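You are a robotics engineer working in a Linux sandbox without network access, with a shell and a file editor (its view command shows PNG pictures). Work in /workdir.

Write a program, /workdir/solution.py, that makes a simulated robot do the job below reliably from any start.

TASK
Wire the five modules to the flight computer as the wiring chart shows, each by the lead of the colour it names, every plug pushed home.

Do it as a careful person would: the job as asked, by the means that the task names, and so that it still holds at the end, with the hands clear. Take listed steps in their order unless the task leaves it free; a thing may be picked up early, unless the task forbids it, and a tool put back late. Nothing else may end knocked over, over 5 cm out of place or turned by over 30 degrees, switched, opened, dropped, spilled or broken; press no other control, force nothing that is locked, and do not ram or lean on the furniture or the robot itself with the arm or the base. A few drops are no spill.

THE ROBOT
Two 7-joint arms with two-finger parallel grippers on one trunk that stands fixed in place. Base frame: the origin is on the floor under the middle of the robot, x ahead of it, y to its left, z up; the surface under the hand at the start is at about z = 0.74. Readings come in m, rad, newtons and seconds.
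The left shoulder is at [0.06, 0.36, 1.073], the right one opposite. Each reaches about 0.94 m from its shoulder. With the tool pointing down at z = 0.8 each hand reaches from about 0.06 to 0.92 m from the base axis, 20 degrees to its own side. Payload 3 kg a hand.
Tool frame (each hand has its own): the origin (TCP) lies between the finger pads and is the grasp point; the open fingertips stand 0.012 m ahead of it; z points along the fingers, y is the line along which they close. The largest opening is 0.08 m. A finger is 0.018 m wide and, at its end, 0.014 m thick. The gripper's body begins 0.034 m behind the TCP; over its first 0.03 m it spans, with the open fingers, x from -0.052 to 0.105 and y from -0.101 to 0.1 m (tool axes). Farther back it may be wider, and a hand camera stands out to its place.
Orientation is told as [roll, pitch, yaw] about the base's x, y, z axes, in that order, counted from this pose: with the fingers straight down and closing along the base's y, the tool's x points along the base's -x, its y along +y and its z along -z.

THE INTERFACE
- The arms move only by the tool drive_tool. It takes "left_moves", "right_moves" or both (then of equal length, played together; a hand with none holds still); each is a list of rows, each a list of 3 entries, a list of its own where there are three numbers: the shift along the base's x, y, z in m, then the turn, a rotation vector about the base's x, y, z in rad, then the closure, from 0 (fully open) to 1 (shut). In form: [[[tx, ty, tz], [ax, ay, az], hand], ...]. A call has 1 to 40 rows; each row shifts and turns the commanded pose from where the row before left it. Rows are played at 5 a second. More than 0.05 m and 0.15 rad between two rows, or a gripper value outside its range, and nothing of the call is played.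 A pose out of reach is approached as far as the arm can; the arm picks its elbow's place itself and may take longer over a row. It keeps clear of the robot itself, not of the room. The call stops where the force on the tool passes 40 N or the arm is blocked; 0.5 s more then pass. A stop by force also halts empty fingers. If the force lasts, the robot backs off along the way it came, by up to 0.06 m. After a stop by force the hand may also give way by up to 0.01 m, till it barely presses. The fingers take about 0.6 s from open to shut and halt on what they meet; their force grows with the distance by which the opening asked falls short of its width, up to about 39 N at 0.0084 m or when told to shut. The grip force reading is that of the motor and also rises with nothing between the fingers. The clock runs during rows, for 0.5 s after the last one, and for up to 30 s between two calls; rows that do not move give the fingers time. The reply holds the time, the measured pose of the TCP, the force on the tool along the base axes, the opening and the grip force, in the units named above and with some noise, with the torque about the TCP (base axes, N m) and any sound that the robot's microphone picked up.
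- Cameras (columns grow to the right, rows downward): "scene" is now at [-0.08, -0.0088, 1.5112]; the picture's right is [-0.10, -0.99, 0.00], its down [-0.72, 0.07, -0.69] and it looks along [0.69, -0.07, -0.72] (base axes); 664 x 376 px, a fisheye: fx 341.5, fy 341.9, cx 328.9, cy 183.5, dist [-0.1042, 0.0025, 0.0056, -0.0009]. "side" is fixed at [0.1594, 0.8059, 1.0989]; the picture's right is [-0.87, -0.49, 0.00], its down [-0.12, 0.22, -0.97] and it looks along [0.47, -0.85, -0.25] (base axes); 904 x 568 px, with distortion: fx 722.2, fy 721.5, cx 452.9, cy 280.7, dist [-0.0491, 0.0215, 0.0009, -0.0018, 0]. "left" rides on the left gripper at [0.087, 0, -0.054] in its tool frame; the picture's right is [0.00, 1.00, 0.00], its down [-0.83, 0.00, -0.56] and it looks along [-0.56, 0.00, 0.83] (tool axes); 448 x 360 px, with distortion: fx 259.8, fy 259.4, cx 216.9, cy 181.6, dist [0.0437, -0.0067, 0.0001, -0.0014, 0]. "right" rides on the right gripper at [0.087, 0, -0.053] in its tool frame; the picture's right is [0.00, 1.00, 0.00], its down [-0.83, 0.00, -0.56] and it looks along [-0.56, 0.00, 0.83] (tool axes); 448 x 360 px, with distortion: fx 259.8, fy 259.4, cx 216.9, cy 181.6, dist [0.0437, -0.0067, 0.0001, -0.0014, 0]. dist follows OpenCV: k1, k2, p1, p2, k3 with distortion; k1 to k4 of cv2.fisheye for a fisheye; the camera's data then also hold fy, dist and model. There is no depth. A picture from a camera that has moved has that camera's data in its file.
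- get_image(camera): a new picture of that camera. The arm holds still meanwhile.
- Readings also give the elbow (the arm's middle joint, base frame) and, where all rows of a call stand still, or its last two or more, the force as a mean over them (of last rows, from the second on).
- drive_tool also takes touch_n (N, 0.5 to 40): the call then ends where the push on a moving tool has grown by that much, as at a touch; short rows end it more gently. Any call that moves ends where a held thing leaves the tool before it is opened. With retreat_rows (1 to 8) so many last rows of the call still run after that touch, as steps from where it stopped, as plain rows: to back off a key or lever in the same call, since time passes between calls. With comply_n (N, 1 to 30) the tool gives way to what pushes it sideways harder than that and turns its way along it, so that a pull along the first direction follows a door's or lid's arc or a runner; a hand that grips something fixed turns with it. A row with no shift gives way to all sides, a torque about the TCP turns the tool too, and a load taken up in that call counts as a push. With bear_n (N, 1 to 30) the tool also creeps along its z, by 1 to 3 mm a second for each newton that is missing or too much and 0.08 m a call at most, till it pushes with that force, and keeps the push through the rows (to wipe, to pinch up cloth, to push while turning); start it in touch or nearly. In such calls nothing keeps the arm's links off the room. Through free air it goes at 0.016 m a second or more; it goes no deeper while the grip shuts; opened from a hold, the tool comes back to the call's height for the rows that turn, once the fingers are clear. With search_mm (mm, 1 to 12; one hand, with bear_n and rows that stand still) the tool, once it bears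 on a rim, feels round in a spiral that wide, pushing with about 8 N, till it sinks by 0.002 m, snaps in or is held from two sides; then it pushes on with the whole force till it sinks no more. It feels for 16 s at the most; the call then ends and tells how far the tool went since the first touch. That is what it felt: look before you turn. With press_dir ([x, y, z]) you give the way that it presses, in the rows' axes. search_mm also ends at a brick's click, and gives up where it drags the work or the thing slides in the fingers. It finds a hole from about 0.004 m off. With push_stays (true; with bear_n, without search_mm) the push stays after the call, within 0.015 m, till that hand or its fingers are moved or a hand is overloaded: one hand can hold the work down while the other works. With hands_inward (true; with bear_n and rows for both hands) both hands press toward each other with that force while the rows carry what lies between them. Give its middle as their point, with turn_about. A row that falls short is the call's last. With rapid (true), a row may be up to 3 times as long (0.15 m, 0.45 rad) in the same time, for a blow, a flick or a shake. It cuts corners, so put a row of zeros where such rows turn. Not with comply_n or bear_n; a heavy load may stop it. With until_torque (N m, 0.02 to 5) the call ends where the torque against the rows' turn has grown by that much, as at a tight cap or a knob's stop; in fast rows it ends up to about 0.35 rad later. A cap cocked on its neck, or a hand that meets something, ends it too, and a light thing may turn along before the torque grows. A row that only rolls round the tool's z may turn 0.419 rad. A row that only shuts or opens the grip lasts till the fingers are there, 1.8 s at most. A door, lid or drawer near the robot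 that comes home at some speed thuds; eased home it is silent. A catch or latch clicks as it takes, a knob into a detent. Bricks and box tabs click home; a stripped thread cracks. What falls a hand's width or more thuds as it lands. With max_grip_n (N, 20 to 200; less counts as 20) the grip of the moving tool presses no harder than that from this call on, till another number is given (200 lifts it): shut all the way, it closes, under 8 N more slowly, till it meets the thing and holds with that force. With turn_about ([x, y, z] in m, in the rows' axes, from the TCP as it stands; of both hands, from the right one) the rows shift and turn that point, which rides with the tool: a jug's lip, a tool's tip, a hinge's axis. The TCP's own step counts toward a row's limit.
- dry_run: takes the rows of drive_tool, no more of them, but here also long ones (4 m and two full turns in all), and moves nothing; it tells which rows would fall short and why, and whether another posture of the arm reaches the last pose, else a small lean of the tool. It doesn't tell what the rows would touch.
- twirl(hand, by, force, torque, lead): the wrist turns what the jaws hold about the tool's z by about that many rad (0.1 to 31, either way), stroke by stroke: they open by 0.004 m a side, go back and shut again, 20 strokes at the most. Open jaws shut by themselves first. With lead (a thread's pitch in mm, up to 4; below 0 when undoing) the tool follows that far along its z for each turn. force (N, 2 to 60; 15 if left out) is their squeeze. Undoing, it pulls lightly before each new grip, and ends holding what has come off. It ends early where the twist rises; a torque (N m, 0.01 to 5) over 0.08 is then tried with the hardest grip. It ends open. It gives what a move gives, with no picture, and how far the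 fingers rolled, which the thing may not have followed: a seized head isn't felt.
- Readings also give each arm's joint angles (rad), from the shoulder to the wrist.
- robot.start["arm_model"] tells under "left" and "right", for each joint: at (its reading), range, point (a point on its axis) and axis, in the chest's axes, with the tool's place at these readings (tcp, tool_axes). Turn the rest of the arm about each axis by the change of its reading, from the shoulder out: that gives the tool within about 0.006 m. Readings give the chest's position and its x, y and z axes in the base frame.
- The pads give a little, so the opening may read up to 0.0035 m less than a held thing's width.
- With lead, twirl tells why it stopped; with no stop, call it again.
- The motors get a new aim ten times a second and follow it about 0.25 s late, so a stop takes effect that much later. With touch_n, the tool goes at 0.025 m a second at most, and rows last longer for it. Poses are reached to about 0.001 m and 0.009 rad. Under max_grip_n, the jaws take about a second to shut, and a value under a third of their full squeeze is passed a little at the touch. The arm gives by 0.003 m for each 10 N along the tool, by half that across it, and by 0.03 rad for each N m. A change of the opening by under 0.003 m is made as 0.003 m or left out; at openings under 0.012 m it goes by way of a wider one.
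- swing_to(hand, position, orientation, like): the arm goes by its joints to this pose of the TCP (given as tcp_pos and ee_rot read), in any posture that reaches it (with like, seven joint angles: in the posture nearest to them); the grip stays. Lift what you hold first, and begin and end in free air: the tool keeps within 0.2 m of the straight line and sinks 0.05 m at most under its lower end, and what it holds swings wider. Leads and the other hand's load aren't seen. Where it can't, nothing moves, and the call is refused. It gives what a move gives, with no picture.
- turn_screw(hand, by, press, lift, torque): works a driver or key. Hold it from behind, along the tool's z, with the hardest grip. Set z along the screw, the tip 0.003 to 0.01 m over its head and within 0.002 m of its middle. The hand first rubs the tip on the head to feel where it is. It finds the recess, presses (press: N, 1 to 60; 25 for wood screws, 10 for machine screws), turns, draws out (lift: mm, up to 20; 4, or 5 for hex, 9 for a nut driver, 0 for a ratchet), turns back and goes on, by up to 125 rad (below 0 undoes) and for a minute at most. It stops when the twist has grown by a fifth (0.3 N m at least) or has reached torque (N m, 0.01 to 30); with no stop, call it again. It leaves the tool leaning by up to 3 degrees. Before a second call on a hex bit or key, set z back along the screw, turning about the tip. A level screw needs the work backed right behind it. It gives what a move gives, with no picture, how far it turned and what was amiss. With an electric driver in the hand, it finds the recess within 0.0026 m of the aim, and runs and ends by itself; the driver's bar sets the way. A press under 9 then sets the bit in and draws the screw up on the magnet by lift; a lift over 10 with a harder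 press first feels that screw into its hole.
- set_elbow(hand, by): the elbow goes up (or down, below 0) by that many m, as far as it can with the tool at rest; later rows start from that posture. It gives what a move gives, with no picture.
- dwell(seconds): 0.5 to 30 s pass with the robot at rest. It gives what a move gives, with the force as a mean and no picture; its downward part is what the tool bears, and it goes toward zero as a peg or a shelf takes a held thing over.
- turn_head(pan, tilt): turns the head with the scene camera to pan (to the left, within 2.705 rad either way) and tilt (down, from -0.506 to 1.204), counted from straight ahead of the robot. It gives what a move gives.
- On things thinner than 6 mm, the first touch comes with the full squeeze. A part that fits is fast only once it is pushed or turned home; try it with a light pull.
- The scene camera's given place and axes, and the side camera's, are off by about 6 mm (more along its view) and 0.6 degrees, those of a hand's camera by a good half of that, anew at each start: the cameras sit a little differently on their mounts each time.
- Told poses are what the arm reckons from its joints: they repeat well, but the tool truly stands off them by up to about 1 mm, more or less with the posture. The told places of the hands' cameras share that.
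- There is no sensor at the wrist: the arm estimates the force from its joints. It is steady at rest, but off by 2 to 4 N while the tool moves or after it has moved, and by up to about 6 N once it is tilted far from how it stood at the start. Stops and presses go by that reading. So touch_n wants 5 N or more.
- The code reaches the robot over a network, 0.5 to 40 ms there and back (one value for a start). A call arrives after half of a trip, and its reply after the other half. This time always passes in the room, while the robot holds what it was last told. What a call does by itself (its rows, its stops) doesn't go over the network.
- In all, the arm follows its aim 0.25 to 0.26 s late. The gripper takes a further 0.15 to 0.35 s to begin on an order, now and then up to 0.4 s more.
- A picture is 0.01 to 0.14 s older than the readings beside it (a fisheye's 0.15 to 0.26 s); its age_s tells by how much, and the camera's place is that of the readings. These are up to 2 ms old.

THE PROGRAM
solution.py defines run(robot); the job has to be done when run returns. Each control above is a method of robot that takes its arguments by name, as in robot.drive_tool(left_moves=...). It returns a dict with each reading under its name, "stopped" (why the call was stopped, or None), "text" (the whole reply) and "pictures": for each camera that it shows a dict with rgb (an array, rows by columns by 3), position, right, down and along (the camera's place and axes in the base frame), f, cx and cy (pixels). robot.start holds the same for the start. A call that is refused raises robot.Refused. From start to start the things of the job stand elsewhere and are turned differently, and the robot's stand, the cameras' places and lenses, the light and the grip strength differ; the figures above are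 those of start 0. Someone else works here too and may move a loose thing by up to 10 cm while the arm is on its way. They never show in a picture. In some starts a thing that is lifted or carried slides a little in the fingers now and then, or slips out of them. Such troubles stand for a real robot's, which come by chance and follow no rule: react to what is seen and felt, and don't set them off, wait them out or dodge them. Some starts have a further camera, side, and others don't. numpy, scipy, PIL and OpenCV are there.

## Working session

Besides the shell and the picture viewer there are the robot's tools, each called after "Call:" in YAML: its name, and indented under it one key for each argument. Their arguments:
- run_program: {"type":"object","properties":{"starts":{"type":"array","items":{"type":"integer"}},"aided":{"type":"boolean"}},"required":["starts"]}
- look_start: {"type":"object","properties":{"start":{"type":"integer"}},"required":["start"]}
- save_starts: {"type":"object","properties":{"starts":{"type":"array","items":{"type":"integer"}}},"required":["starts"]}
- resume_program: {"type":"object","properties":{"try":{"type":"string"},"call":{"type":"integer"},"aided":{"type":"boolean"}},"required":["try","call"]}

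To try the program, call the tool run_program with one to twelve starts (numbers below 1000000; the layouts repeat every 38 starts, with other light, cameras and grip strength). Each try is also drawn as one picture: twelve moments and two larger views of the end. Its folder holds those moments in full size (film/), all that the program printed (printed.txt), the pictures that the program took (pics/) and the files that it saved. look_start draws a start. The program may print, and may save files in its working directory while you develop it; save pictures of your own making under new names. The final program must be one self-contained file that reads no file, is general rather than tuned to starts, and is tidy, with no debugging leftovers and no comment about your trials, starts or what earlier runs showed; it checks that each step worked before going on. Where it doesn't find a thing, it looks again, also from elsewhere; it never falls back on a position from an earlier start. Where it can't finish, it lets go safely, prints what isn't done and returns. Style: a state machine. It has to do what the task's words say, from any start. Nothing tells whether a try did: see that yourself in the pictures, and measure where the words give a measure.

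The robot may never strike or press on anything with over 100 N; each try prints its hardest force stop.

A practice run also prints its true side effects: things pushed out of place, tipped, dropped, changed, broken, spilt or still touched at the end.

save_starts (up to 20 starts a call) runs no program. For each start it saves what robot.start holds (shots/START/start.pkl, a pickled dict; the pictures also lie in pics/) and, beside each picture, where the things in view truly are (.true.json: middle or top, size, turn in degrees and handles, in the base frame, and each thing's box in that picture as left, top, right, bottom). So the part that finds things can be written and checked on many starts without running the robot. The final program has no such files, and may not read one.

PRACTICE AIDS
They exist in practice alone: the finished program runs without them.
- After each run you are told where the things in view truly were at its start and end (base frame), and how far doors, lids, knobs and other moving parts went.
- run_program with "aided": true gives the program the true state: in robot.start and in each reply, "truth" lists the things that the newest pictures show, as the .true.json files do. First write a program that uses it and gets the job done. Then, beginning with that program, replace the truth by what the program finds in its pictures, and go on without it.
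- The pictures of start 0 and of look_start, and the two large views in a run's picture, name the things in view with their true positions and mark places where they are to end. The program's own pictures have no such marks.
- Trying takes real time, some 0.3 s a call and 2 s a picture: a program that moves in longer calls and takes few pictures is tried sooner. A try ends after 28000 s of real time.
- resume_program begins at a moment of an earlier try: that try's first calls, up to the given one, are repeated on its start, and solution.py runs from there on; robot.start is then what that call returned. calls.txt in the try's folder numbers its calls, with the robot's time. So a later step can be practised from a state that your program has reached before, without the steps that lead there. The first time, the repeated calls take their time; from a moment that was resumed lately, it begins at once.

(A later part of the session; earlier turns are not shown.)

View /tmp/a.png

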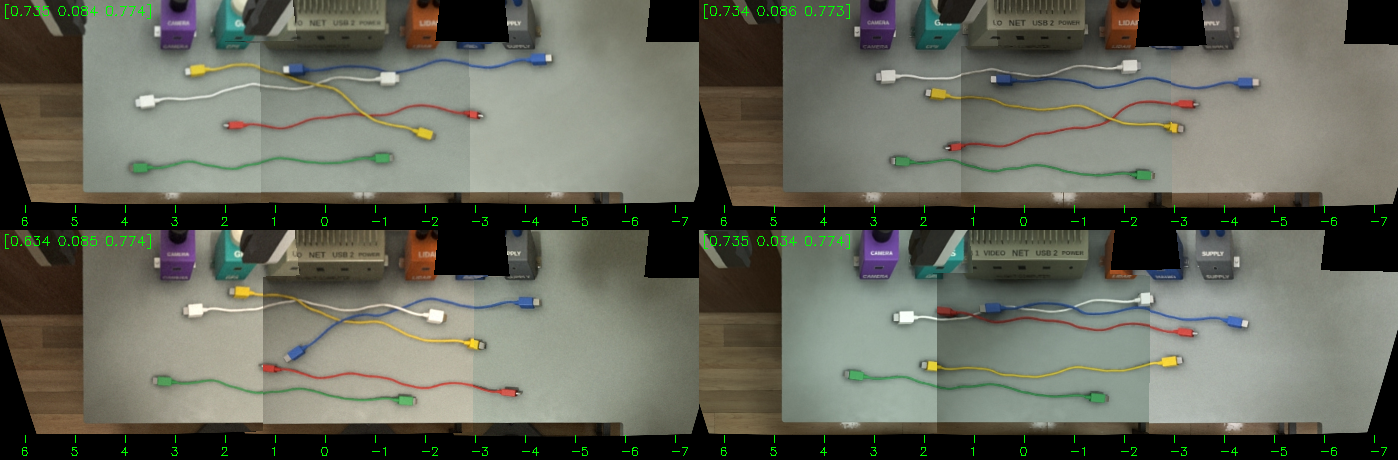

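```bash
cd /workdir && wc -l src/*.py && cat src/e_job.py
```

```text
  237 src/a_base.py
  191 src/b_survey.py
  307 src/c_plugs.py
   83 src/d_grip.py
  527 src/e_job.py
 1345 total


# ---------------------------------------------------------------- the job

CALIBRATION_VIEWS = (
    ((-0.09, 0, 0.09), (0, -0.35, 0.6)), ((-0.09, 0, 0.09), (0.4, -0.35, 0)),
    ((-0.09, 0, 0.09), (0, -0.35, -0.6)), ((-0.09, 0, 0.09), (-0.4, -0.35, 0)),
    ((-0.075, -0.04, 0.056), (0, -0.35, 0)), ((-0.075, 0.04, 0.056), (0, -0.35, 0)),
    ((-0.05, 0, 0.126), (0, -0.1, 0)),
)
MOST_ERRANDS = 70
MOST_CHECKS = 20
MOST_TROUBLES = 60
PUSH = 27
DANGLE_LENGTH = 0.13
LANDINGS = (1.5, -1.5, -1.5, 1.5)
LOOP_DEPTH = 0.2  # how far a lead hangs out from the units once both its plugs are in


@dataclass(eq=False)
class Socket:
    """A socket, with its place as each hand that has seen it reckons it, and how its plug fares."""
    name: str
    colour: str
    places: dict
    filled: bool = False
    tries: int = 0
    plug_place: np.ndarray = field(default_factory=lambda: np.zeros(3))
    misses: int = 0  # tries since the plug last moved
    failed_grips: list = field(default_factory=list)
    doubts: int = 0  # signs that the plug does not lie flat
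    laid_out: bool = False  # whether the plug was put down with its lead trailing
    pushes: int = 0  # times that the seated plug was pushed again

    @property
    def place(self):
        return np.mean(list(self.places.values()), 0)


class Job:
    """The state machine: each state is a method that returns the next one."""

    def __init__(self, robot):
        self.robot = robot
        self.hands = [Hand(robot, "left"), Hand(robot, "right")]
        self.hand = self.hands[0]
        self.units, self.sockets, self.loose, self.decoys = [], [], [], []
        self.table = self.plug = self.socket = self.grip = self.clutter = None
        self.way_out = None  # the state that gets rid of a held plug
        self.parking = False
        self.errands = self.surveys = self.checks = self.troubles = 0

    def run(self):
        state = self.survey
        while state and self.troubles < MOST_TROUBLES + 3:
            try:
                state = state()
            except (Trouble, self.robot.Refused) as trouble:
                print(f"{state.__name__}: {trouble}")
                self.troubles += 1
                state = self.recover
        undone = [f"the {socket.colour} lead is not plugged into {socket.name}"
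                  for socket in self.sockets if not socket.filled]
        if not self.sockets:
            undone = ["the sockets or the chart could not be made out, so nothing is wired"]
        print("Not done: " + "; ".join(undone) if undone else "All five modules are wired.")

    # -------- helpers

    @property
    def face(self):
        return self.units[0].face[0]

    def away(self, plug):
        """How far a plug lies before the units."""
        return self.face - plug.centre[0]

    def partner(self, socket):
        """The socket for the other end of the lead."""
        return next(other for other in self.sockets if other.colour == socket.colour and other is not socket)

    def hinders(self, points, socket):
        """Whether plugs at these points would get under the lead that goes into a socket."""
        away, y = self.face - points[..., 0], points[..., 1]
        low, high = sorted((socket.place[1], self.partner(socket).place[1]))
        in_loop = self.partner(socket).filled & (away < LOOP_DEPTH) & (low - 0.03 < y) & (y < high + 0.03)
        return in_loop | (away < 0.115) & (abs(y - socket.place[1]) < 0.06)

    def rest_pose(self, hand):
        if not self.units:
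            return vec(0.38, 0.45 * hand.sign, 1.0), vec(0, 0, 0)
        return vec(self.face - 0.15, 0.42 * hand.sign, TABLE + 0.265), vec(0, 0.25, 0)

    def rest(self, hand):
        position, angles = self.rest_pose(hand)
        if np.linalg.norm(hand.position - position) > 0.01:
            hand.travel(position, angles, slack=0.06)
        hand.unwind()

    def use(self, hand):
        """Makes a hand the working one; the other keeps out of its way."""
        self.hand = hand
        self.rest(self.hands[hand is self.hands[0]])

    def hands_for(self, socket):
        """The hands that can push a plug into a socket."""
        hands = [hand for hand in self.hands if hand.side in socket.places]
        return ([hand for hand in hands if hand.reaches(socket.place + vec(-0.012, 0, HIGH_GRIP))]
                or [max(hands, key=lambda hand: hand.sign * socket.place[1])])

    # -------- states: finding the sockets and reading the chart

    def survey(self):
        self.surveys += 1
        self.use(self.hands[0])
        x, y = ((0.5, 0), (0.44, 0.1), (0.54, -0.1))[self.surveys % 3 - 1]
        middle = find_port_row(self.hand.look_from(vec(x, y, 0.9), (0, -0.45, 0)))
        ports, readings, sightings = [{} for _ in range(PORT_COUNT)], [], []
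        for hand in self.hands:
            self.use(hand)
            chart = hand.look_from(middle + vec(-0.1, -0.03, 0.255), (0, -0.68, 0))
            pictures = [hand.look_from(middle + shift, angles) for shift, angles in CALIBRATION_VIEWS]
            middle, yaw = calibrate(hand, pictures, middle)
            for port, place in zip(ports, port_places(middle, yaw)):
                port[hand.side] = place
            readings.append((chart, [read_label(pictures[-1], port[hand.side]) for port in ports]))
            for aside in (0.22, 0.35, 0.48):
                spot = middle + vec(0, aside * hand.sign, 0)
                picture = hand.look_from(spot + vec(-0.085, 0, 0.07), (0, -0.35, 0))
                sightings += [(score, place, hand) for score, place in find_sockets(picture, spot, 0.09, 0.002)]
        modules, module_labels = self.visit_modules(sightings)
        wiring = read_chart(readings, middle, module_labels)
        self.units = [Unit(middle, 0.226, 0.076)]
        for colour, (module, port) in wiring.items():
            self.sockets += [Socket("the computer", colour, ports[port]),
                             Socket("its module", colour, modules[module])]
            self.units.append(Unit(self.sockets[-1].place, 0.058, 0.066))
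        self.sockets.sort(key=lambda socket: socket.place[1])
        return self.look_over

    def visit_modules(self, sightings):
        """Looks closely at the five clearest sockets beside the computer; gives places and labels."""
        chosen = []
        for _, place, hand in sorted(sightings, key=lambda sighting: -sighting[0]):
            if all(abs(place[1] - other[1]) > 0.058 for other, _ in chosen):
                chosen.append((place, hand))
        if len(chosen) < MODULE_COUNT:
            raise Trouble("not all modules are in view")
        places, labels = [], []
        for place, hand in sorted(chosen[:MODULE_COUNT], key=lambda item: item[0][1]):
            self.use(hand)
            found = find_sockets(hand.look_from(place + vec(-0.065, 0, 0.056), (0, -0.35, 0)),
                                 place, 0.004, 0.003)
            if not found:
                raise Trouble("a module's socket is not clear to see")
            places.append({hand.side: found[0][1]})
            labels.append(read_label(hand.look_from(place + vec(-0.05, 0, 0.126), (0, -0.1, 0)), place))
        return places, labels

    # -------- states: choosing a plug

    def look_over(self):
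        """Maps the table and chooses the plug to deal with next."""
        popped = any("pop" in sound for hand in self.hands for sound in hand.heard)
        if popped or self.errands >= MOST_ERRANDS or all(socket.filled for socket in self.sockets):
            return self.check_all
        self.errands += 1
        self.rest(self.hand)
        self.use(self.hand)
        pictures = [hand.look() for hand in self.hands]
        position, angles = self.rest_pose(self.hand)
        pictures.append(self.hand.look_from(position * (1, 0, 1), angles))
        self.table = TableMap([Sight(picture, self.units) for picture in pictures], self.units)
        errands = [errand for colour in LEADS for errand in self.errands_for(colour)]
        if not errands:
            return self.check_all
        self.loose = [plug for plug, _ in errands if plug.score > 0.5]
        (self.plug, self.socket), self.parking = self.choose(errands)
        self.socket.tries += 1
        return self.inspect

    def errands_for(self, colour):
        """Pairs the loose plugs of a lead with its empty sockets, left with left."""
        sockets = [socket for socket in self.sockets if socket.colour == colour]
        empty = [socket for socket in sockets if not socket.filled]
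        known = [socket.place for socket in sockets if socket.filled]
        known += [decoy.centre for decoy in self.decoys if decoy.colour == colour]
        plugs = [plug for plug in self.table.plugs(colour) if plug.score > 0.2 and all(
            np.linalg.norm(plug.centre[:2] - place[:2]) > 0.035 for place in known)][:len(empty)]
        plugs = [plug for plug in plugs if plug.score > 0.5] or plugs[:1]
        if len(plugs) == 1 and len(empty) == 2:
            return [(plugs[0], empty[int(plugs[0].heading > 0)])]
        return list(zip(sorted(plugs, key=lambda plug: plug.centre[1]), empty))

    def choose(self, errands):
        """The next errand (plug, socket), and whether the plug is only to be laid aside.

        Plugs that the units hem in are drawn out first. Then the computer is wired, nearest plug
        first, and then the modules, from the middle outward. No lead is laid over a loose plug:
        taking that one would pull the lead out again.
        """
        def rank(errand):
            return errand[1].tries // 8 + (errand[0].score <= 0.5)

        def order(errand):
            plug, socket = errand
            aside = abs(socket.place[1] - self.units[0].face[1])
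            return (self.parking or socket is not self.socket,
                    1 + aside if aside > self.units[0].width / 2 else self.away(plug))

        def blockers(errand):
            return [other for other in errands
                    if other is not errand and self.hinders(other[0].centre, errand[1])]

        lowest = min(map(rank, errands))
        errands = sorted((errand for errand in errands if rank(errand) == lowest),
                         key=lambda errand: self.away(errand[0]))
        for errand in reversed(errands):
            if not any(any(possible_grips(errand[0], self.units, hand)) for hand in self.hands):
                in_the_way = [(plug, socket) for plug, socket in errands
                              if self.away(errand[0]) < self.away(plug) < 0.1
                              and abs(plug.centre[1] - errand[0].centre[1]) < 0.045]
                return (in_the_way[-1], True) if in_the_way else (errand, bool(blockers(errand)))
        errand = min(errands, key=order)
        errand = min(blockers(errand), key=order, default=errand)
        return errand, bool(blockers(errand))

    def inspect(self):
        """Looks at the plug from three sides and decides how to take it."""
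        plug, socket = self.plug, self.socket
        self.use(max(self.hands, key=lambda hand: (
            hand.reaches(plug.centre + vec(0, 0, HIGH_GRIP)),
            hand.reaches(plug.centre + vec(0, 0, HIGH_GRIP), plug.angles) and hand in self.hands_for(socket),
            hand.sign * (plug.centre[1] + socket.place[1]))))
        hand, over = self.hand, np.r_[plug.centre[:2], CRUISE_HEIGHT]
        yaws = hand.sign * np.linspace(-2, min(2, 1.85 + hand.sign * hand.bearing(over)), 3)
        sights = [Sight(hand.look_from(over, (0, 0, yaw)), self.units)
                  for yaw in sorted(yaws, reverse=bool(plug.heading < 0))]
        others = [other for other in self.loose if other is not plug
                  and np.linalg.norm(other.centre - plug.centre) < 0.06]
        self.plug = plug = fit_plug(sights, plug, socket.doubts)
        if plug.score < 0.4:
            self.decoys.append(plug)
            raise Trouble(f"the {plug.colour} plug is not where it seemed to be")
        others = [fit_plug(sights, other) for other in others]
        others += [Plug(other.colour, other.place - vec(BODY_LENGTH / 2, 0, 0), np.zeros(3))
                   for other in self.sockets if other.filled and self.away(plug) < 0.09]
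        self.clutter = np.vstack([find_clutter(sights, plug)] + [other.top() for other in others])
        socket.misses += 1
        if np.linalg.norm(plug.centre - socket.plug_place) > 0.005:
            socket.plug_place, socket.misses, socket.failed_grips = plug.centre, 0, []
        return self.decide

    def decide(self):
        """Takes the plug if the fingers fit round it; what has left it unmoved is not repeated."""
        plug, socket, misses = self.plug, self.socket, self.socket.misses
        if not any(possible_grips(plug, self.units, self.hand)):
            return self.drag if misses % 2 else self.rake
        if plug.on_side and socket.laid_out and not self.parking:
            self.grip = self.cable_grip()
            if self.grip:
                return self.dangle
        self.grip = plan_grip(plug, self.units, self.hand, self.clutter, socket.failed_grips)
        if self.grip is None or self.grip.snag > (50 if misses % 2 else 8) or misses % 4 == 3:
            return self.drag
        socket.failed_grips.append(self.grip.along)
        return self.pick_up

    # -------- states: making a plug free to take

    def rake(self):
        """Draws a plug away from the units with the closed fingertips behind it."""
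        hand, plug = self.hand, self.plug
        edge = max(plug.point(along, across)[0] for along in (-0.014, 0.004)
                   for across in (-plug.section[0] / 2, plug.section[0] / 2))
        position, angles = vec(edge + 0.008, plug.point(-0.008)[1], TABLE + 0.0205), vec(0, -0.3, 0)
        if not keeps_clear(self.units, position, angles, 0.0, 0.001):
            return self.drag
        hand.travel(position + vec(0, 0, 0.03), angles, 0.0)
        if not hand.move(position, step=0.005, touch_n=6):
            raise Trouble("the fingers do not get in behind the plug")
        hand.shift(min(self.away(plug) - 0.072, -0.025), 0, 0, step=0.005, touch_n=10)
        hand.shift(0.005, 0, 0.04)
        return self.look_over

    def drag(self):
        """Presses lightly on a plug's top and slides it off the units or out of the clutter."""
        hand, plug = self.hand, self.plug
        way = vec(-1, 0, 0)
        if self.away(plug) > 0.07:
            way = turn((0, 0, plug.heading + (0, np.pi, 1, -1)[self.socket.tries % 4]))[:, 0]
            way[0] = min(way[0], 0) if self.away(plug) < 0.15 else max(way[0], 0)
        spot = plug.point(-0.003) - 0.005 * way + vec(0, 0, plug.section[1] / 2 + FINGER_REACH)
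        spot[0] = min(spot[0], self.face - 0.012)
        pitch = 0 if keeps_clear(self.units, spot, (0, 0, 0), 0.0) else -0.3
        hand.travel(spot + vec(0, 0, 0.02), (0, pitch, 0), 0.0)
        if hand.shift(0, 0, -0.026, step=0.002, touch_n=5):
            raise Trouble("the fingers miss the plug")
        pressed = hand.position - vec(0, 0, 0.002)
        hand.follow([(pressed, None), (pressed + 0.045 * way, None)], step=0.004, touch_n=25)
        hand.shift(0, 0, 0.04)
        return self.look_over

    def cable_grip(self):
        """A grip on the plug's cable, a hand's length behind it and clear of other leads, or None."""
        hand, plug, table = self.hand, self.plug, self.table
        layer = cv2.blur(table.layers[plug.colour], (3, 3))
        distance = np.linalg.norm(table.points - plug.centre, axis=2)
        fit = (layer > 0.4) & (abs(distance - DANGLE_LENGTH) < 0.025) & (table.points[..., 0] < self.face - 0.06)
        merit = np.minimum(table.room(plug.colour), 0.03) + 0.02 * layer - 0.2 * abs(distance - DANGLE_LENGTH)
        for point in table.points[fit][np.argsort(-merit[fit])][:200:5]:
            position, (x, y, _) = np.r_[point[:2], TABLE + FINGER_REACH + 0.0012], plug.centre - point
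            angles = vec(0, 0, np.arctan2(y, x))
            if hand.reaches(position, angles) and keeps_clear(self.units, position, angles, 0.026):
                return Grip(position, angles, 0.026, np.zeros(3))
        return None

    def dangle(self):
        """Lets a plug that lay on its side hang by its cable, so that it turns back, and lays it down."""
        hand, grip = self.hand, self.grip
        self.socket.laid_out, self.socket.doubts = False, 0
        self.take(grip, least=0.0012)
        ahead = turn(grip.angles)[:, 0]
        if hand.move(grip.position + vec(0, 0, DANGLE_LENGTH + 0.02) + 0.02 * ahead, step=0.005, touch_n=7):
            hand.follow([], settle=10)
        way = turn((0, 0, grip.angles[2] + LANDINGS[self.socket.tries % len(LANDINGS)]))[:, 0]
        high, low = hand.position, np.r_[hand.position[:2], grip.position[2] + 0.006]
        hand.follow([(low + (high - low) * np.cos(arc) - 0.07 * np.sin(arc) ** 2 * way, None)
                     for arc in np.linspace(0.3, np.pi / 2, 6)], step=0.005, touch_n=10)
        self.let_go(0.025)
        return self.look_over

    # -------- states: moving a plug

    def take(self, grip, least=0.003):
        """Brings the fingers down round the plug and shuts them."""
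        hand = self.hand
        hand.travel(grip.position + turn(grip.angles) @ vec(0, 0, 0.03), grip.angles, grip.opening)
        if not hand.move(grip.position, step=0.005, touch_n=8):
            raise Trouble("the fingers meet something beside the plug")
        hand.move(grip.position, grip.angles)
        hand.grip(0.0)
        if hand.opening < least:
            raise Trouble("the fingers shut on nothing")

    def pick_up(self):
        """Takes the plug and slides it out from under any cable that crosses it."""
        hand, plug, grip = self.hand, self.plug, self.grip
        self.take(grip)
        self.way_out = self.put_down
        along, aside, up = ((self.clutter - plug.centre) @ turn((0, *plug.angles[1:]))).T
        over = along[(abs(aside) < 0.004) & (up > 0.003) & (along < 0.028)]
        if len(over) > 4:
            way = (plug.point(0.04) - plug.centre) * (1 if over.mean() < grip.along else -1)
            hand.shift(way[0] if self.away(plug) > 0.15 else min(way[0], 0), way[1], 0.002,
                       step=0.005, touch_n=10)
        excess = hand.opening - plug.kind.width
        self.socket.doubts += int(grip.square and excess < -0.0014)
        sound = grip.square and grip.snag < 4 and -0.0014 <= excess < 0.001
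        if sound and not self.parking and hand in self.hands_for(self.socket):
            return self.bring_near
        return self.put_down

    def carry(self, position, angles):
        """Takes the held plug gently over the other leads to a place above the table."""
        hand = self.hand
        first, last = np.r_[hand.position[:2], CARRY_HEIGHT], np.r_[position[:2], CARRY_HEIGHT]
        poses = [(first, None), ((first + last) / 2, angles), (last, None)]
        if not hand.follow(poses, step=0.005, touch_n=10) or hand.opening < 0.003:
            raise Trouble("the plug was held back or slipped out")

    def bring_near(self):
        """Carries the plug to a place before its socket and checks its colour."""
        hand = self.hand
        self.carry(self.socket.places[hand.side] - vec(0.085, 0, 0), (0, 0, 0))
        axes = turn(hand.angles)
        seen = colour_at(Sight(hand.look(), []), hand.position + axes @ self.grip.offset, axes)
        if (seen or "white") != self.plug.colour:
            raise Trouble(f"the plug in the fingers is not {self.plug.colour}")
        return self.push_home

    def push_home(self):
        """Sets the nose into the socket, feeling for it if need be, and pushes till it snaps."""
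        hand, nose = self.hand, self.plug.kind.nose[0]
        home = self.socket.places[hand.side] + vec(-BODY_LENGTH / 2, 0, 0.001) - self.grip.offset
        before = home - vec(nose + 0.006, 0, 0)
        poses = [(before + vec(0, 0, 0.02), (0, 0, 0)), (before, None)]
        if not hand.follow(poses, step=0.005, touch_n=10):
            raise Trouble("something is in the way before the socket")
        hand.move(before, (0, 0, 0))
        sounds = len(hand.heard)

        def snapped():
            return any("snap" in sound for sound in hand.heard[sounds:])

        def entered():
            return hand.position[0] - home[0] + nose

        hand.move(home + vec(0.01, 0, 0), step=0.002, touch_n=10)
        for _ in range(2):
            if not snapped() and -0.002 < entered() < 0.003:
                hand.follow([], settle=5, bear_n=14, search_mm=4, press_dir=[1, 0, 0])
            if entered() > 0.002 and hand.opening > 0.003:
                hand.shift(0.012, 0, 0, step=0.002, touch_n=PUSH)
            if snapped():
                self.socket.filled, self.socket.pushes = True, 0
                self.let_go()
                return self.look_over
        self.socket.doubts += int(entered() < 0.002)
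        hand.move(before - vec(0.02, 0, 0), step=0.005, touch_n=30)
        raise Trouble(f"the {self.plug.colour} plug did not go home")

    def let_go(self, gap=0.007):
        hand = self.hand
        self.way_out = None
        hand.grip(min(hand.opening + gap, FULL_OPENING))
        hand.move(hand.position + turn(hand.angles) @ vec(0, 0, 0.035), step=0.01)

    def anchor(self):
        """Where the held plug's lead comes from, and how far it reaches when laid out without slack."""
        partner = self.partner(self.socket)
        if partner.filled:
            return partner.place - vec(0.06, 0, 0), LEAD_LENGTH - 0.12
        ends = [plug.centre for plug in self.loose if plug.colour == self.plug.colour
                and np.linalg.norm(plug.centre - self.plug.centre) > 0.02]
        return (ends + [self.plug.point(0.04 - LEAD_LENGTH)])[0], LEAD_LENGTH - 0.04

    def free_spot(self):
        """A free place of the table, with the lead drawn out, where the plug can be taken squarely."""
        hand, socket, (anchor, reach) = self.hand, self.socket, self.anchor()
        points = self.table.points[::4, ::4].reshape(-1, 3)
        away, ys = self.face - points[:, 0], [unit.face[1] for unit in self.units]
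        beyond = np.linalg.norm(points[:, :2] - anchor[:2], axis=1) - reach
        cost = abs(away - 0.14) + 0.3 * abs(points[:, 1] - socket.place[1]) + 1.5 * abs(beyond)
        cost -= 6 * np.minimum(self.table.room(socket.colour)[::4, ::4].ravel(), 0.028)
        cost += (away < 0.125) | (away > 0.275) | (points[:, 1] < min(ys) - 0.1) | (points[:, 1] > max(ys) + 0.1)
        cost += (points[:, 1] - anchor[1]) * (socket.place[1] - self.partner(socket).place[1]) < 0
        cost += self.partner(socket).filled & (beyond > 0.025)
        for other in self.sockets:
            if not other.filled and other is not socket and self.parking:
                cost += 0.5 * self.hinders(points + vec(0.015, 0, 0), other)
        for plug in self.loose:
            if np.linalg.norm(plug.centre - self.plug.centre) > 0.012:
                cost += 0.3 * (np.linalg.norm(points - plug.centre, axis=1) < 0.055)
        takers = self.hands_for(socket)
        return next(point for point in points[np.argsort(cost)] if hand.reaches(point + vec(0.025, 0, 0))
                    and any(taker.reaches(point + vec(0.025, 0, 0)) for taker in takers))

    def put_down(self):
        """Takes the held plug to a free place, its lead trailing: a lead that is pushed rears up."""
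        self.way_out = self.set_down
        spot, grip = self.free_spot(), self.grip
        x, y, _ = spot - self.anchor()[0]
        swing = wrap(np.clip(np.arctan2(y, x), -1.6, 1.6) - self.plug.heading)
        for share in np.linspace(1, 0, 8):
            angles = vec(0, grip.tilt, grip.angles[2] + share * swing)
            if self.hand.reaches(spot - turn(angles) @ grip.offset, angles):
                break
        self.carry(spot - turn(angles) @ grip.offset, angles)
        self.socket.laid_out = True
        return self.set_down

    def set_down(self):
        """Lowers the held plug to the table and lets go."""
        hand, self.way_out = self.hand, None
        height = TABLE + self.plug.section[1] / 2 - (turn(hand.angles) @ self.grip.offset)[2]
        for _ in range(2):
            if hand.move(np.r_[hand.position[:2], height], step=0.005, touch_n=7):
                break
        self.let_go()
        return self.look_over

    # -------- states: troubles, checks and the end

    def recover(self):
        """After any trouble: lays down what is held, lifts the hand and looks again."""
        if self.way_out and self.hand.opening > 0.003:
            return self.way_out
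        self.let_go()
        if self.troubles >= MOST_TROUBLES or (not self.sockets and self.surveys > 5):
            return self.finish
        return self.look_over if self.sockets else self.survey

    def check_all(self):
        """Looks at every socket; a plug that stands off is pushed again, a missing one sought."""
        self.checks += 1
        self.decoys = []
        for hand in self.hands:
            hand.heard = []
        for socket in self.sockets:
            self.use(max(self.hands_for(socket), key=lambda hand: hand.sign * socket.place[1]))
            hand, place = self.hand, socket.places[self.hand.side]
            side = hand.sign * (1 if self.checks % 2 else -1)
            picture = hand.look_from(vec(place[0] - 0.03, place[1] + 0.05 * side, CRUISE_HEIGHT + 0.01),
                                     (0, 0, side * np.pi / 2))
            plug, gap = fit_seated_plug(Sight(picture, []), socket.colour, place)
            least_score, widest_gap = (0.3, 0.0022) if socket.pushes else (0.45, 0.0015)
            socket.filled = plug.score > least_score and gap < widest_gap
            if plug.score > 0.3 and gap < plug.kind.nose[0] and not socket.filled and self.checks < MOST_CHECKS:
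                self.plug, self.socket = plug, socket
                return self.push_again
        spent = self.checks >= MOST_CHECKS or self.errands >= MOST_ERRANDS
        return self.finish if spent or all(socket.filled for socket in self.sockets) else self.look_over

    def push_again(self):
        """Takes a plug that sits in its socket but is not home and pushes it; failing that, draws it out."""
        hand, plug, offset = self.hand, self.plug, vec(0.0015, 0, -HIGH_GRIP)
        self.grip = Grip(plug.centre - turn(plug.angles) @ offset, plug.angles, plug.kind.width + 0.01, offset)
        self.take(self.grip)
        self.socket.pushes += 1
        in_line = np.r_[plug.centre[0], self.socket.places[hand.side][1:]] - offset
        hand.move(in_line, (0, 0, 0), step=0.002, touch_n=15)
        if self.socket.pushes > 2:
            self.socket.pushes, self.parking = 0, False
            hand.shift(-0.03, 0, 0, step=0.005, touch_n=30)
            return self.put_down
        hand.shift(0.015, 0, 0, step=0.002, touch_n=PUSH)
        self.let_go()
        return self.check_all

    def finish(self):
        for hand in self.hands:
            self.rest(hand)


def run(robot):
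    Job(robot).run()
```

```bash
cd /workdir && cat src/a_base.py src/d_grip.py
```

```text
"""Wires five modules to the flight computer as the wiring chart shows.

The robot finds the sockets, reads the chart and the labels, and then works through a state
machine: look, choose a plug, free it if need be, pick it up, push it home, check.
All lengths are in metres, in the base frame; orientations are (roll, pitch, yaw).
"""
import functools
import itertools
from dataclasses import dataclass, field

import cv2
import numpy as np
from scipy.optimize import least_squares
from scipy.spatial.transform import Rotation

# ---------------------------------------------------------------- the work and the hand

TABLE = 0.74
SOCKET_HEIGHT = TABLE + 0.0335
UNIT_TOP = TABLE + 0.052
PORT_PITCH = 0.044
PORT_COUNT = 5
SOCKET_SHAPES = ((0.013, 0.0055), (0.015, 0.0058), (0.0125, 0.009), (0.006, 0.006))
MODULE_COUNT = 5
BODY_LENGTH = 0.028
LEAD_LENGTH = 0.49  # between the middles of its plugs

FULL_OPENING = 0.08
FINGER_REACH = 0.0123
FINGER_WIDTH = 0.018
FINGER_THICKNESS = 0.014
HIGH_GRIP = 0.0115
DEEP_GRIP = 0.0085
CARRY_HEIGHT = TABLE + 0.075
CRUISE_HEIGHT = TABLE + 0.125


@dataclass(frozen=True)
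class Kind:
    """A lead: hue (degrees) and depth of its colour, its plugs' body and nose."""
    hue: float
    chroma: float
    width: float
    height: float
    nose: tuple


LEADS = {
    "white": Kind(0, 0.0, 0.021, 0.013, (0.009, 0.014, 0.005)),
    "green": Kind(169, 0.45, 0.017, 0.012, (0.009, 0.012, 0.0045)),
    "yellow": Kind(83, 0.95, 0.017, 0.012, (0.009, 0.012, 0.0045)),
    "blue": Kind(-112, 0.6, 0.016, 0.015, (0.012, 0.0117, 0.008)),
    "red": Kind(33, 0.75, 0.013, 0.013, (0.010, 0.0055, 0.0055)),
}


class Trouble(Exception):
    """A step did not work."""


def vec(*numbers):
    return np.array(numbers, float)


def wrap(angle):
    return (angle + np.pi) % (2 * np.pi) - np.pi


def turn(angles):
    """Rotation matrix of (roll, pitch, yaw)."""
    return Rotation.from_euler("xyz", angles).as_matrix()


def grid(corner, across, down, columns, rows):
    """Points of a plane, as an array of rows by columns by 3."""
    return (np.asarray(corner) + np.arange(columns)[None, :, None] * np.asarray(across)
            + np.arange(rows)[:, None, None] * np.asarray(down))


def tint(logs, kind):
    """How much of a lead's colour there is in log-RGB values; about 1 on the lead itself."""
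    red_green = logs @ np.float32([1, -1, 0]) / 2 ** 0.5
    yellow_blue = logs @ np.float32([1, 1, -2]) / 6 ** 0.5
    cos, sin = np.cos(np.radians(kind.hue)), np.sin(np.radians(kind.hue))
    along, aside = red_green * cos + yellow_blue * sin, yellow_blue * cos - red_green * sin
    return np.clip((along - 1.2 * abs(aside)) / kind.chroma, 0, 1).astype(np.float32)


# ---------------------------------------------------------------- cameras and arms

class Picture:
    """A hand camera's picture; `mount` corrects its told place (shift and turn, camera axes)."""

    def __init__(self, data, mount):
        self.rgb = data["rgb"]
        self.logs = np.log(self.rgb.astype(np.float32) + 12)
        self.told_place = np.array(data["position"], float)
        left, _, right = np.linalg.svd([data["right"], data["down"], data["along"]])
        self.told_axes = left @ right
        self.focus = vec(data["f"], data["fy"])
        self.middle = vec(data["cx"], data["cy"])
        self.distortion = np.array(data["dist"], float)
        self.correct(mount)
        height, width = self.rgb.shape[:2]
        self.clear = np.ones((height, width), np.float32)
        self.clear[int(0.7 * height):, :int(self.middle[0] - 0.2 * width)] = 0
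        self.clear[int(0.7 * height):, int(self.middle[0] + 0.2 * width):] = 0

    def correct(self, mount):
        self.place = self.told_place + mount[:3] @ self.told_axes
        self.axes = Rotation.from_rotvec(mount[3:]).as_matrix().T @ self.told_axes

    def project(self, points):
        local = (points - self.place) @ self.axes.T
        depth = np.maximum(local[..., 2], 1e-3)
        x, y = local[..., 0] / depth, local[..., 1] / depth
        k1, k2, p1, p2, k3 = self.distortion
        r2 = np.minimum(x * x + y * y, 3.0)
        gain = 1 + r2 * (k1 + r2 * (k2 + r2 * k3))
        u = x * gain + 2 * p1 * x * y + p2 * (r2 + 2 * x * x)
        v = y * gain + p1 * (r2 + 2 * y * y) + 2 * p2 * x * y
        return np.stack([u, v], -1) * self.focus + self.middle

    def sample(self, points, layer):
        """A layer made from the picture, as it falls on a grid of points."""
        pixels = self.project(points).astype(np.float32)
        return cv2.remap(layer, pixels[..., 0], pixels[..., 1], cv2.INTER_LINEAR)

    def log_grey(self, points):
        pixels = self.project(points).astype(np.float32)
        grey = self.rgb.astype(np.float32).mean(2)
        grey = cv2.remap(grey, pixels[..., 0], pixels[..., 1], cv2.INTER_CUBIC,
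                         borderMode=cv2.BORDER_REPLICATE)
        return np.log(np.maximum(grey, 0) + 12)

    def shows(self, points, margin=8):
        """Whether points lie in the picture, clear of its rim and of the open fingers."""
        pixels = self.project(points)
        u, v = pixels[..., 0], pixels[..., 1]
        height, width = self.rgb.shape[:2]
        lowest = np.where(abs(u - self.middle[0]) < 0.2 * width - margin, height, 0.7 * height)
        return (u > margin) & (u < width - margin) & (v > margin) & (v < lowest - margin)


class Hand:
    """One arm. Moves start from the measured pose, so errors do not add up."""

    def __init__(self, robot, side):
        self.robot, self.side = robot, side
        self.sign = 1 if side == "left" else -1
        self.mount = np.zeros(6)
        self.closure = 0.0
        self.heard = []
        self.read(robot.start)
        self.first_joints = self.joints

    def read(self, reply):
        self.position = np.array(reply[self.side + "_tcp_pos"], float)
        self.angles = np.array(reply[self.side + "_ee_rot"], float)
        self.joints = list(reply[self.side + "_joint angles"])
        self.opening = reply[self.side + "_opening"]
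        self.heard += [line for line in reply["text"].splitlines() if line.startswith("heard")]

    def rows(self, poses, step):
        """Rows that lead through poses (position, angles); None keeps the one before."""
        rows, position, angles = [], self.position, self.angles
        for goal, goal_angles in poses:
            goal = position if goal is None else np.asarray(goal, float)
            goal_angles = angles if goal_angles is None else np.asarray(goal_angles, float)
            count = int(max(1, np.ceil(np.linalg.norm(goal - position) / step),
                            np.ceil(np.linalg.norm(goal_angles - angles) / 0.13)))
            turns = Rotation.from_euler("xyz", np.linspace(angles, goal_angles, count + 1))
            for spin in (turns[1:] * turns[:-1].inv()).as_rotvec():
                rows.append([((goal - position) / count).tolist(), spin.tolist(), self.closure])
            position, angles = goal, goal_angles
        return rows

    def play(self, rows, **options):
        """Plays rows; tells whether they ran to their end."""
        for first in range(0, len(rows), 40):
            moves = {self.side + "_moves": rows[first:first + 40]}
            reply = self.robot.drive_tool(**moves, **options)
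            self.read(reply)
            if reply["stopped"]:
                return False
        return True

    def follow(self, poses, opening=None, step=0.045, settle=0, **options):
        if opening is not None:
            self.closure = 1 - opening / FULL_OPENING
        still = [[[0, 0, 0], [0, 0, 0], self.closure]] * settle
        return self.play(self.rows(poses, step) + still, **options)

    def move(self, position=None, angles=None, **options):
        return self.follow([(position, angles)], **options)

    def shift(self, x, y, z, **options):
        return self.move(self.position + vec(x, y, z), **options)

    def grip(self, opening):
        self.closure = 1 - opening / FULL_OPENING
        self.play([[[0, 0, 0], [0, 0, 0], self.closure]] * 3)

    def travel(self, position, angles, opening=FULL_OPENING, slack=0.004):
        """Goes to a pose by way of a height that clears the units."""
        if self.position[2] < CRUISE_HEIGHT - 0.03:
            self.move(np.r_[self.position[:2], CRUISE_HEIGHT])
        over = np.r_[position[:2], max(position[2], CRUISE_HEIGHT)]
        poses = [(over, angles)] + [(position, None)] * int(position[2] < over[2])
        if not self.follow(poses, opening, settle=3):
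            raise Trouble(f"the {self.side} hand was stopped on its way")
        if np.linalg.norm(self.position - position) > slack:
            raise Trouble(f"the {self.side} hand falls short of its goal")

    def unwind(self):
        """Wide turns of the hand wind the arm up; this gives it its first posture back."""
        if abs(self.joints[0] - self.first_joints[0]) > 0.4:
            self.read(self.robot.swing_to(hand=self.side, position=self.position.tolist(),
                                          orientation=self.angles.tolist(), like=self.first_joints))

    def bearing(self, position):
        """The direction from the shoulder to a place."""
        return np.arctan2(position[1] - 0.36 * self.sign, position[0] - 0.06)

    def reaches(self, position, angles=(0, 0, 0)):
        wrist = position + turn(angles) @ vec(0, 0, 0.21)
        twist = self.sign * (angles[2] - self.bearing(position))
        return (np.linalg.norm(wrist - vec(0.06, 0.36 * self.sign, 1.073)) < 0.808
                and -3.4 < twist < 2.45 and abs(angles[2]) < 3.05)

    def look(self):
        data = self.robot.get_image(camera=self.side)["pictures"][self.side]
        return Picture(data, self.mount)

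    def look_from(self, position, angles):
        self.travel(position, angles, slack=0.06)
        return self.look()


# ---------------------------------------------------------------- planning a grip

MIDDLE_GRIPS = (-0.0015, -0.005, 0.002)
END_GRIPS = (0.01, 0.016, 0.02, -0.012, -0.02)


@dataclass
class Grip:
    """A pose of the hand round a plug. Only a square grip is fit to push the plug home."""
    position: np.ndarray
    angles: np.ndarray
    opening: float
    offset: np.ndarray  # the plug's middle, in the hand's axes
    along: float = 0.0  # how far ahead of its middle the plug is held
    tilt: float = 0.0  # the hand's pitch against the plug
    depth: float = HIGH_GRIP
    square: bool = True
    snag: float = 0.0
    cost: float = 0.0


@functools.lru_cache(maxsize=None)
def hand_outline(opening):
    """Points on the underside of the hand, from the TCP: x ahead, y to the left, z up."""
    body = itertools.product((-0.027, 0, 0.027), np.linspace(-0.101, 0.101, 41), (0.034,))
    box = itertools.product((0.04, 0.055), (-0.03, 0, 0.03), (0.042,))
    camera = itertools.product((-0.113, -0.094, -0.075), (-0.03, 0, 0.03), (0.046,))
    fingers = [(x, side * (opening / 2 + FINGER_THICKNESS + 0.28 * (z + FINGER_REACH)), z)
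               for x in (-FINGER_WIDTH / 2, FINGER_WIDTH / 2) for side in (-1, 1)
               for z in np.linspace(-FINGER_REACH, 0.034, 6)]
    return np.array([*body, *box, *camera, *fingers])


def keeps_clear(units, position, angles, opening, margin=0.002):
    """Whether the hand stays off the table and the units."""
    points = position + hand_outline(opening) @ turn(angles).T
    near = [unit for unit in units if np.linalg.norm(unit.face - position) < 0.15 + unit.width / 2]
    return points[:, 2].min() > TABLE + 0.001 and all(
        np.all(points[:, 2] > unit.height(points, margin) + margin) for unit in near)


def snag(clutter, position, angles, opening):
    """How much of the clutter the fingers would press on or pinch, roughly in mm of cable."""
    x, y, z = ((clutter - position) @ turn(angles)).T
    inside = (np.clip((FINGER_WIDTH / 2 + 0.003 - abs(x)) / 0.002, 0, 1)
              * np.clip((opening / 2 + FINGER_THICKNESS + 0.002 - abs(y)) / 0.006, 0, 1))
    return np.sum(inside * np.clip((z + FINGER_REACH + 0.0005) / 0.004, 0, 1)) / 2


def possible_grips(plug, units, hand, alongs=MIDDLE_GRIPS + END_GRIPS):
    """The grips on a plug that the hand reaches without touching the table or a unit."""
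    width, height = plug.section
    pitch = plug.angles[1] if abs(plug.angles[1]) > 0.07 else 0.0
    for along, lean, tilt, depth, gap in itertools.product(
            alongs, (0, 0.09, -0.09, 0.17, -0.17), (0, 0.3, -0.3), (DEEP_GRIP, HIGH_GRIP), (0.005, 0.003)):
        if depth == DEEP_GRIP and (lean or tilt):
            continue
        centre = plug.centre.copy()
        lying = TABLE + height / 2 + abs(np.sin(lean)) * width / 2 + abs(np.sin(pitch)) * BODY_LENGTH / 2
        centre[2] = lying if centre[2] < lying + 0.0015 else centre[2]
        spot = centre + turn((0, pitch, plug.heading)) @ vec(along, 0, 0)
        for backward in (False, True):
            angles = vec(lean, tilt + (-pitch if backward else pitch), wrap(plug.heading + np.pi * backward))
            position = spot + turn(angles) @ vec(0, 0, depth)
            if hand.reaches(position, angles) and keeps_clear(units, position, angles, width + 2 * gap):
                square = along in MIDDLE_GRIPS and not (lean or tilt or backward or plug.on_side)
                cost = (2.5 * (not square) + 12 * abs(lean) + 5 * abs(tilt) + 2 * backward + 0.5 * (gap < 0.004)
                        + 150 * abs(along - MIDDLE_GRIPS[0]) + 0.7 * (depth == HIGH_GRIP))
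                yield Grip(position, angles, width + 2 * gap, (centre - position) @ turn(angles),
                           along, tilt, depth, square, cost=cost)


def plan_grip(plug, units, hand, clutter, failed):
    """The best grip on a plug among clutter, away from the places where one has failed, or None."""
    alongs = [along for along in MIDDLE_GRIPS + END_GRIPS
              if all(abs(along - other) > 0.007 for other in failed)]
    grips = list(possible_grips(plug, units, hand, alongs))
    for grip in grips:
        doubt = vec(0, 0, HIGH_GRIP - grip.depth)
        grip.snag = snag(clutter, grip.position - doubt, grip.angles, grip.opening)
    return min(grips, key=lambda grip: grip.cost + 1.5 * grip.snag, default=None)
```

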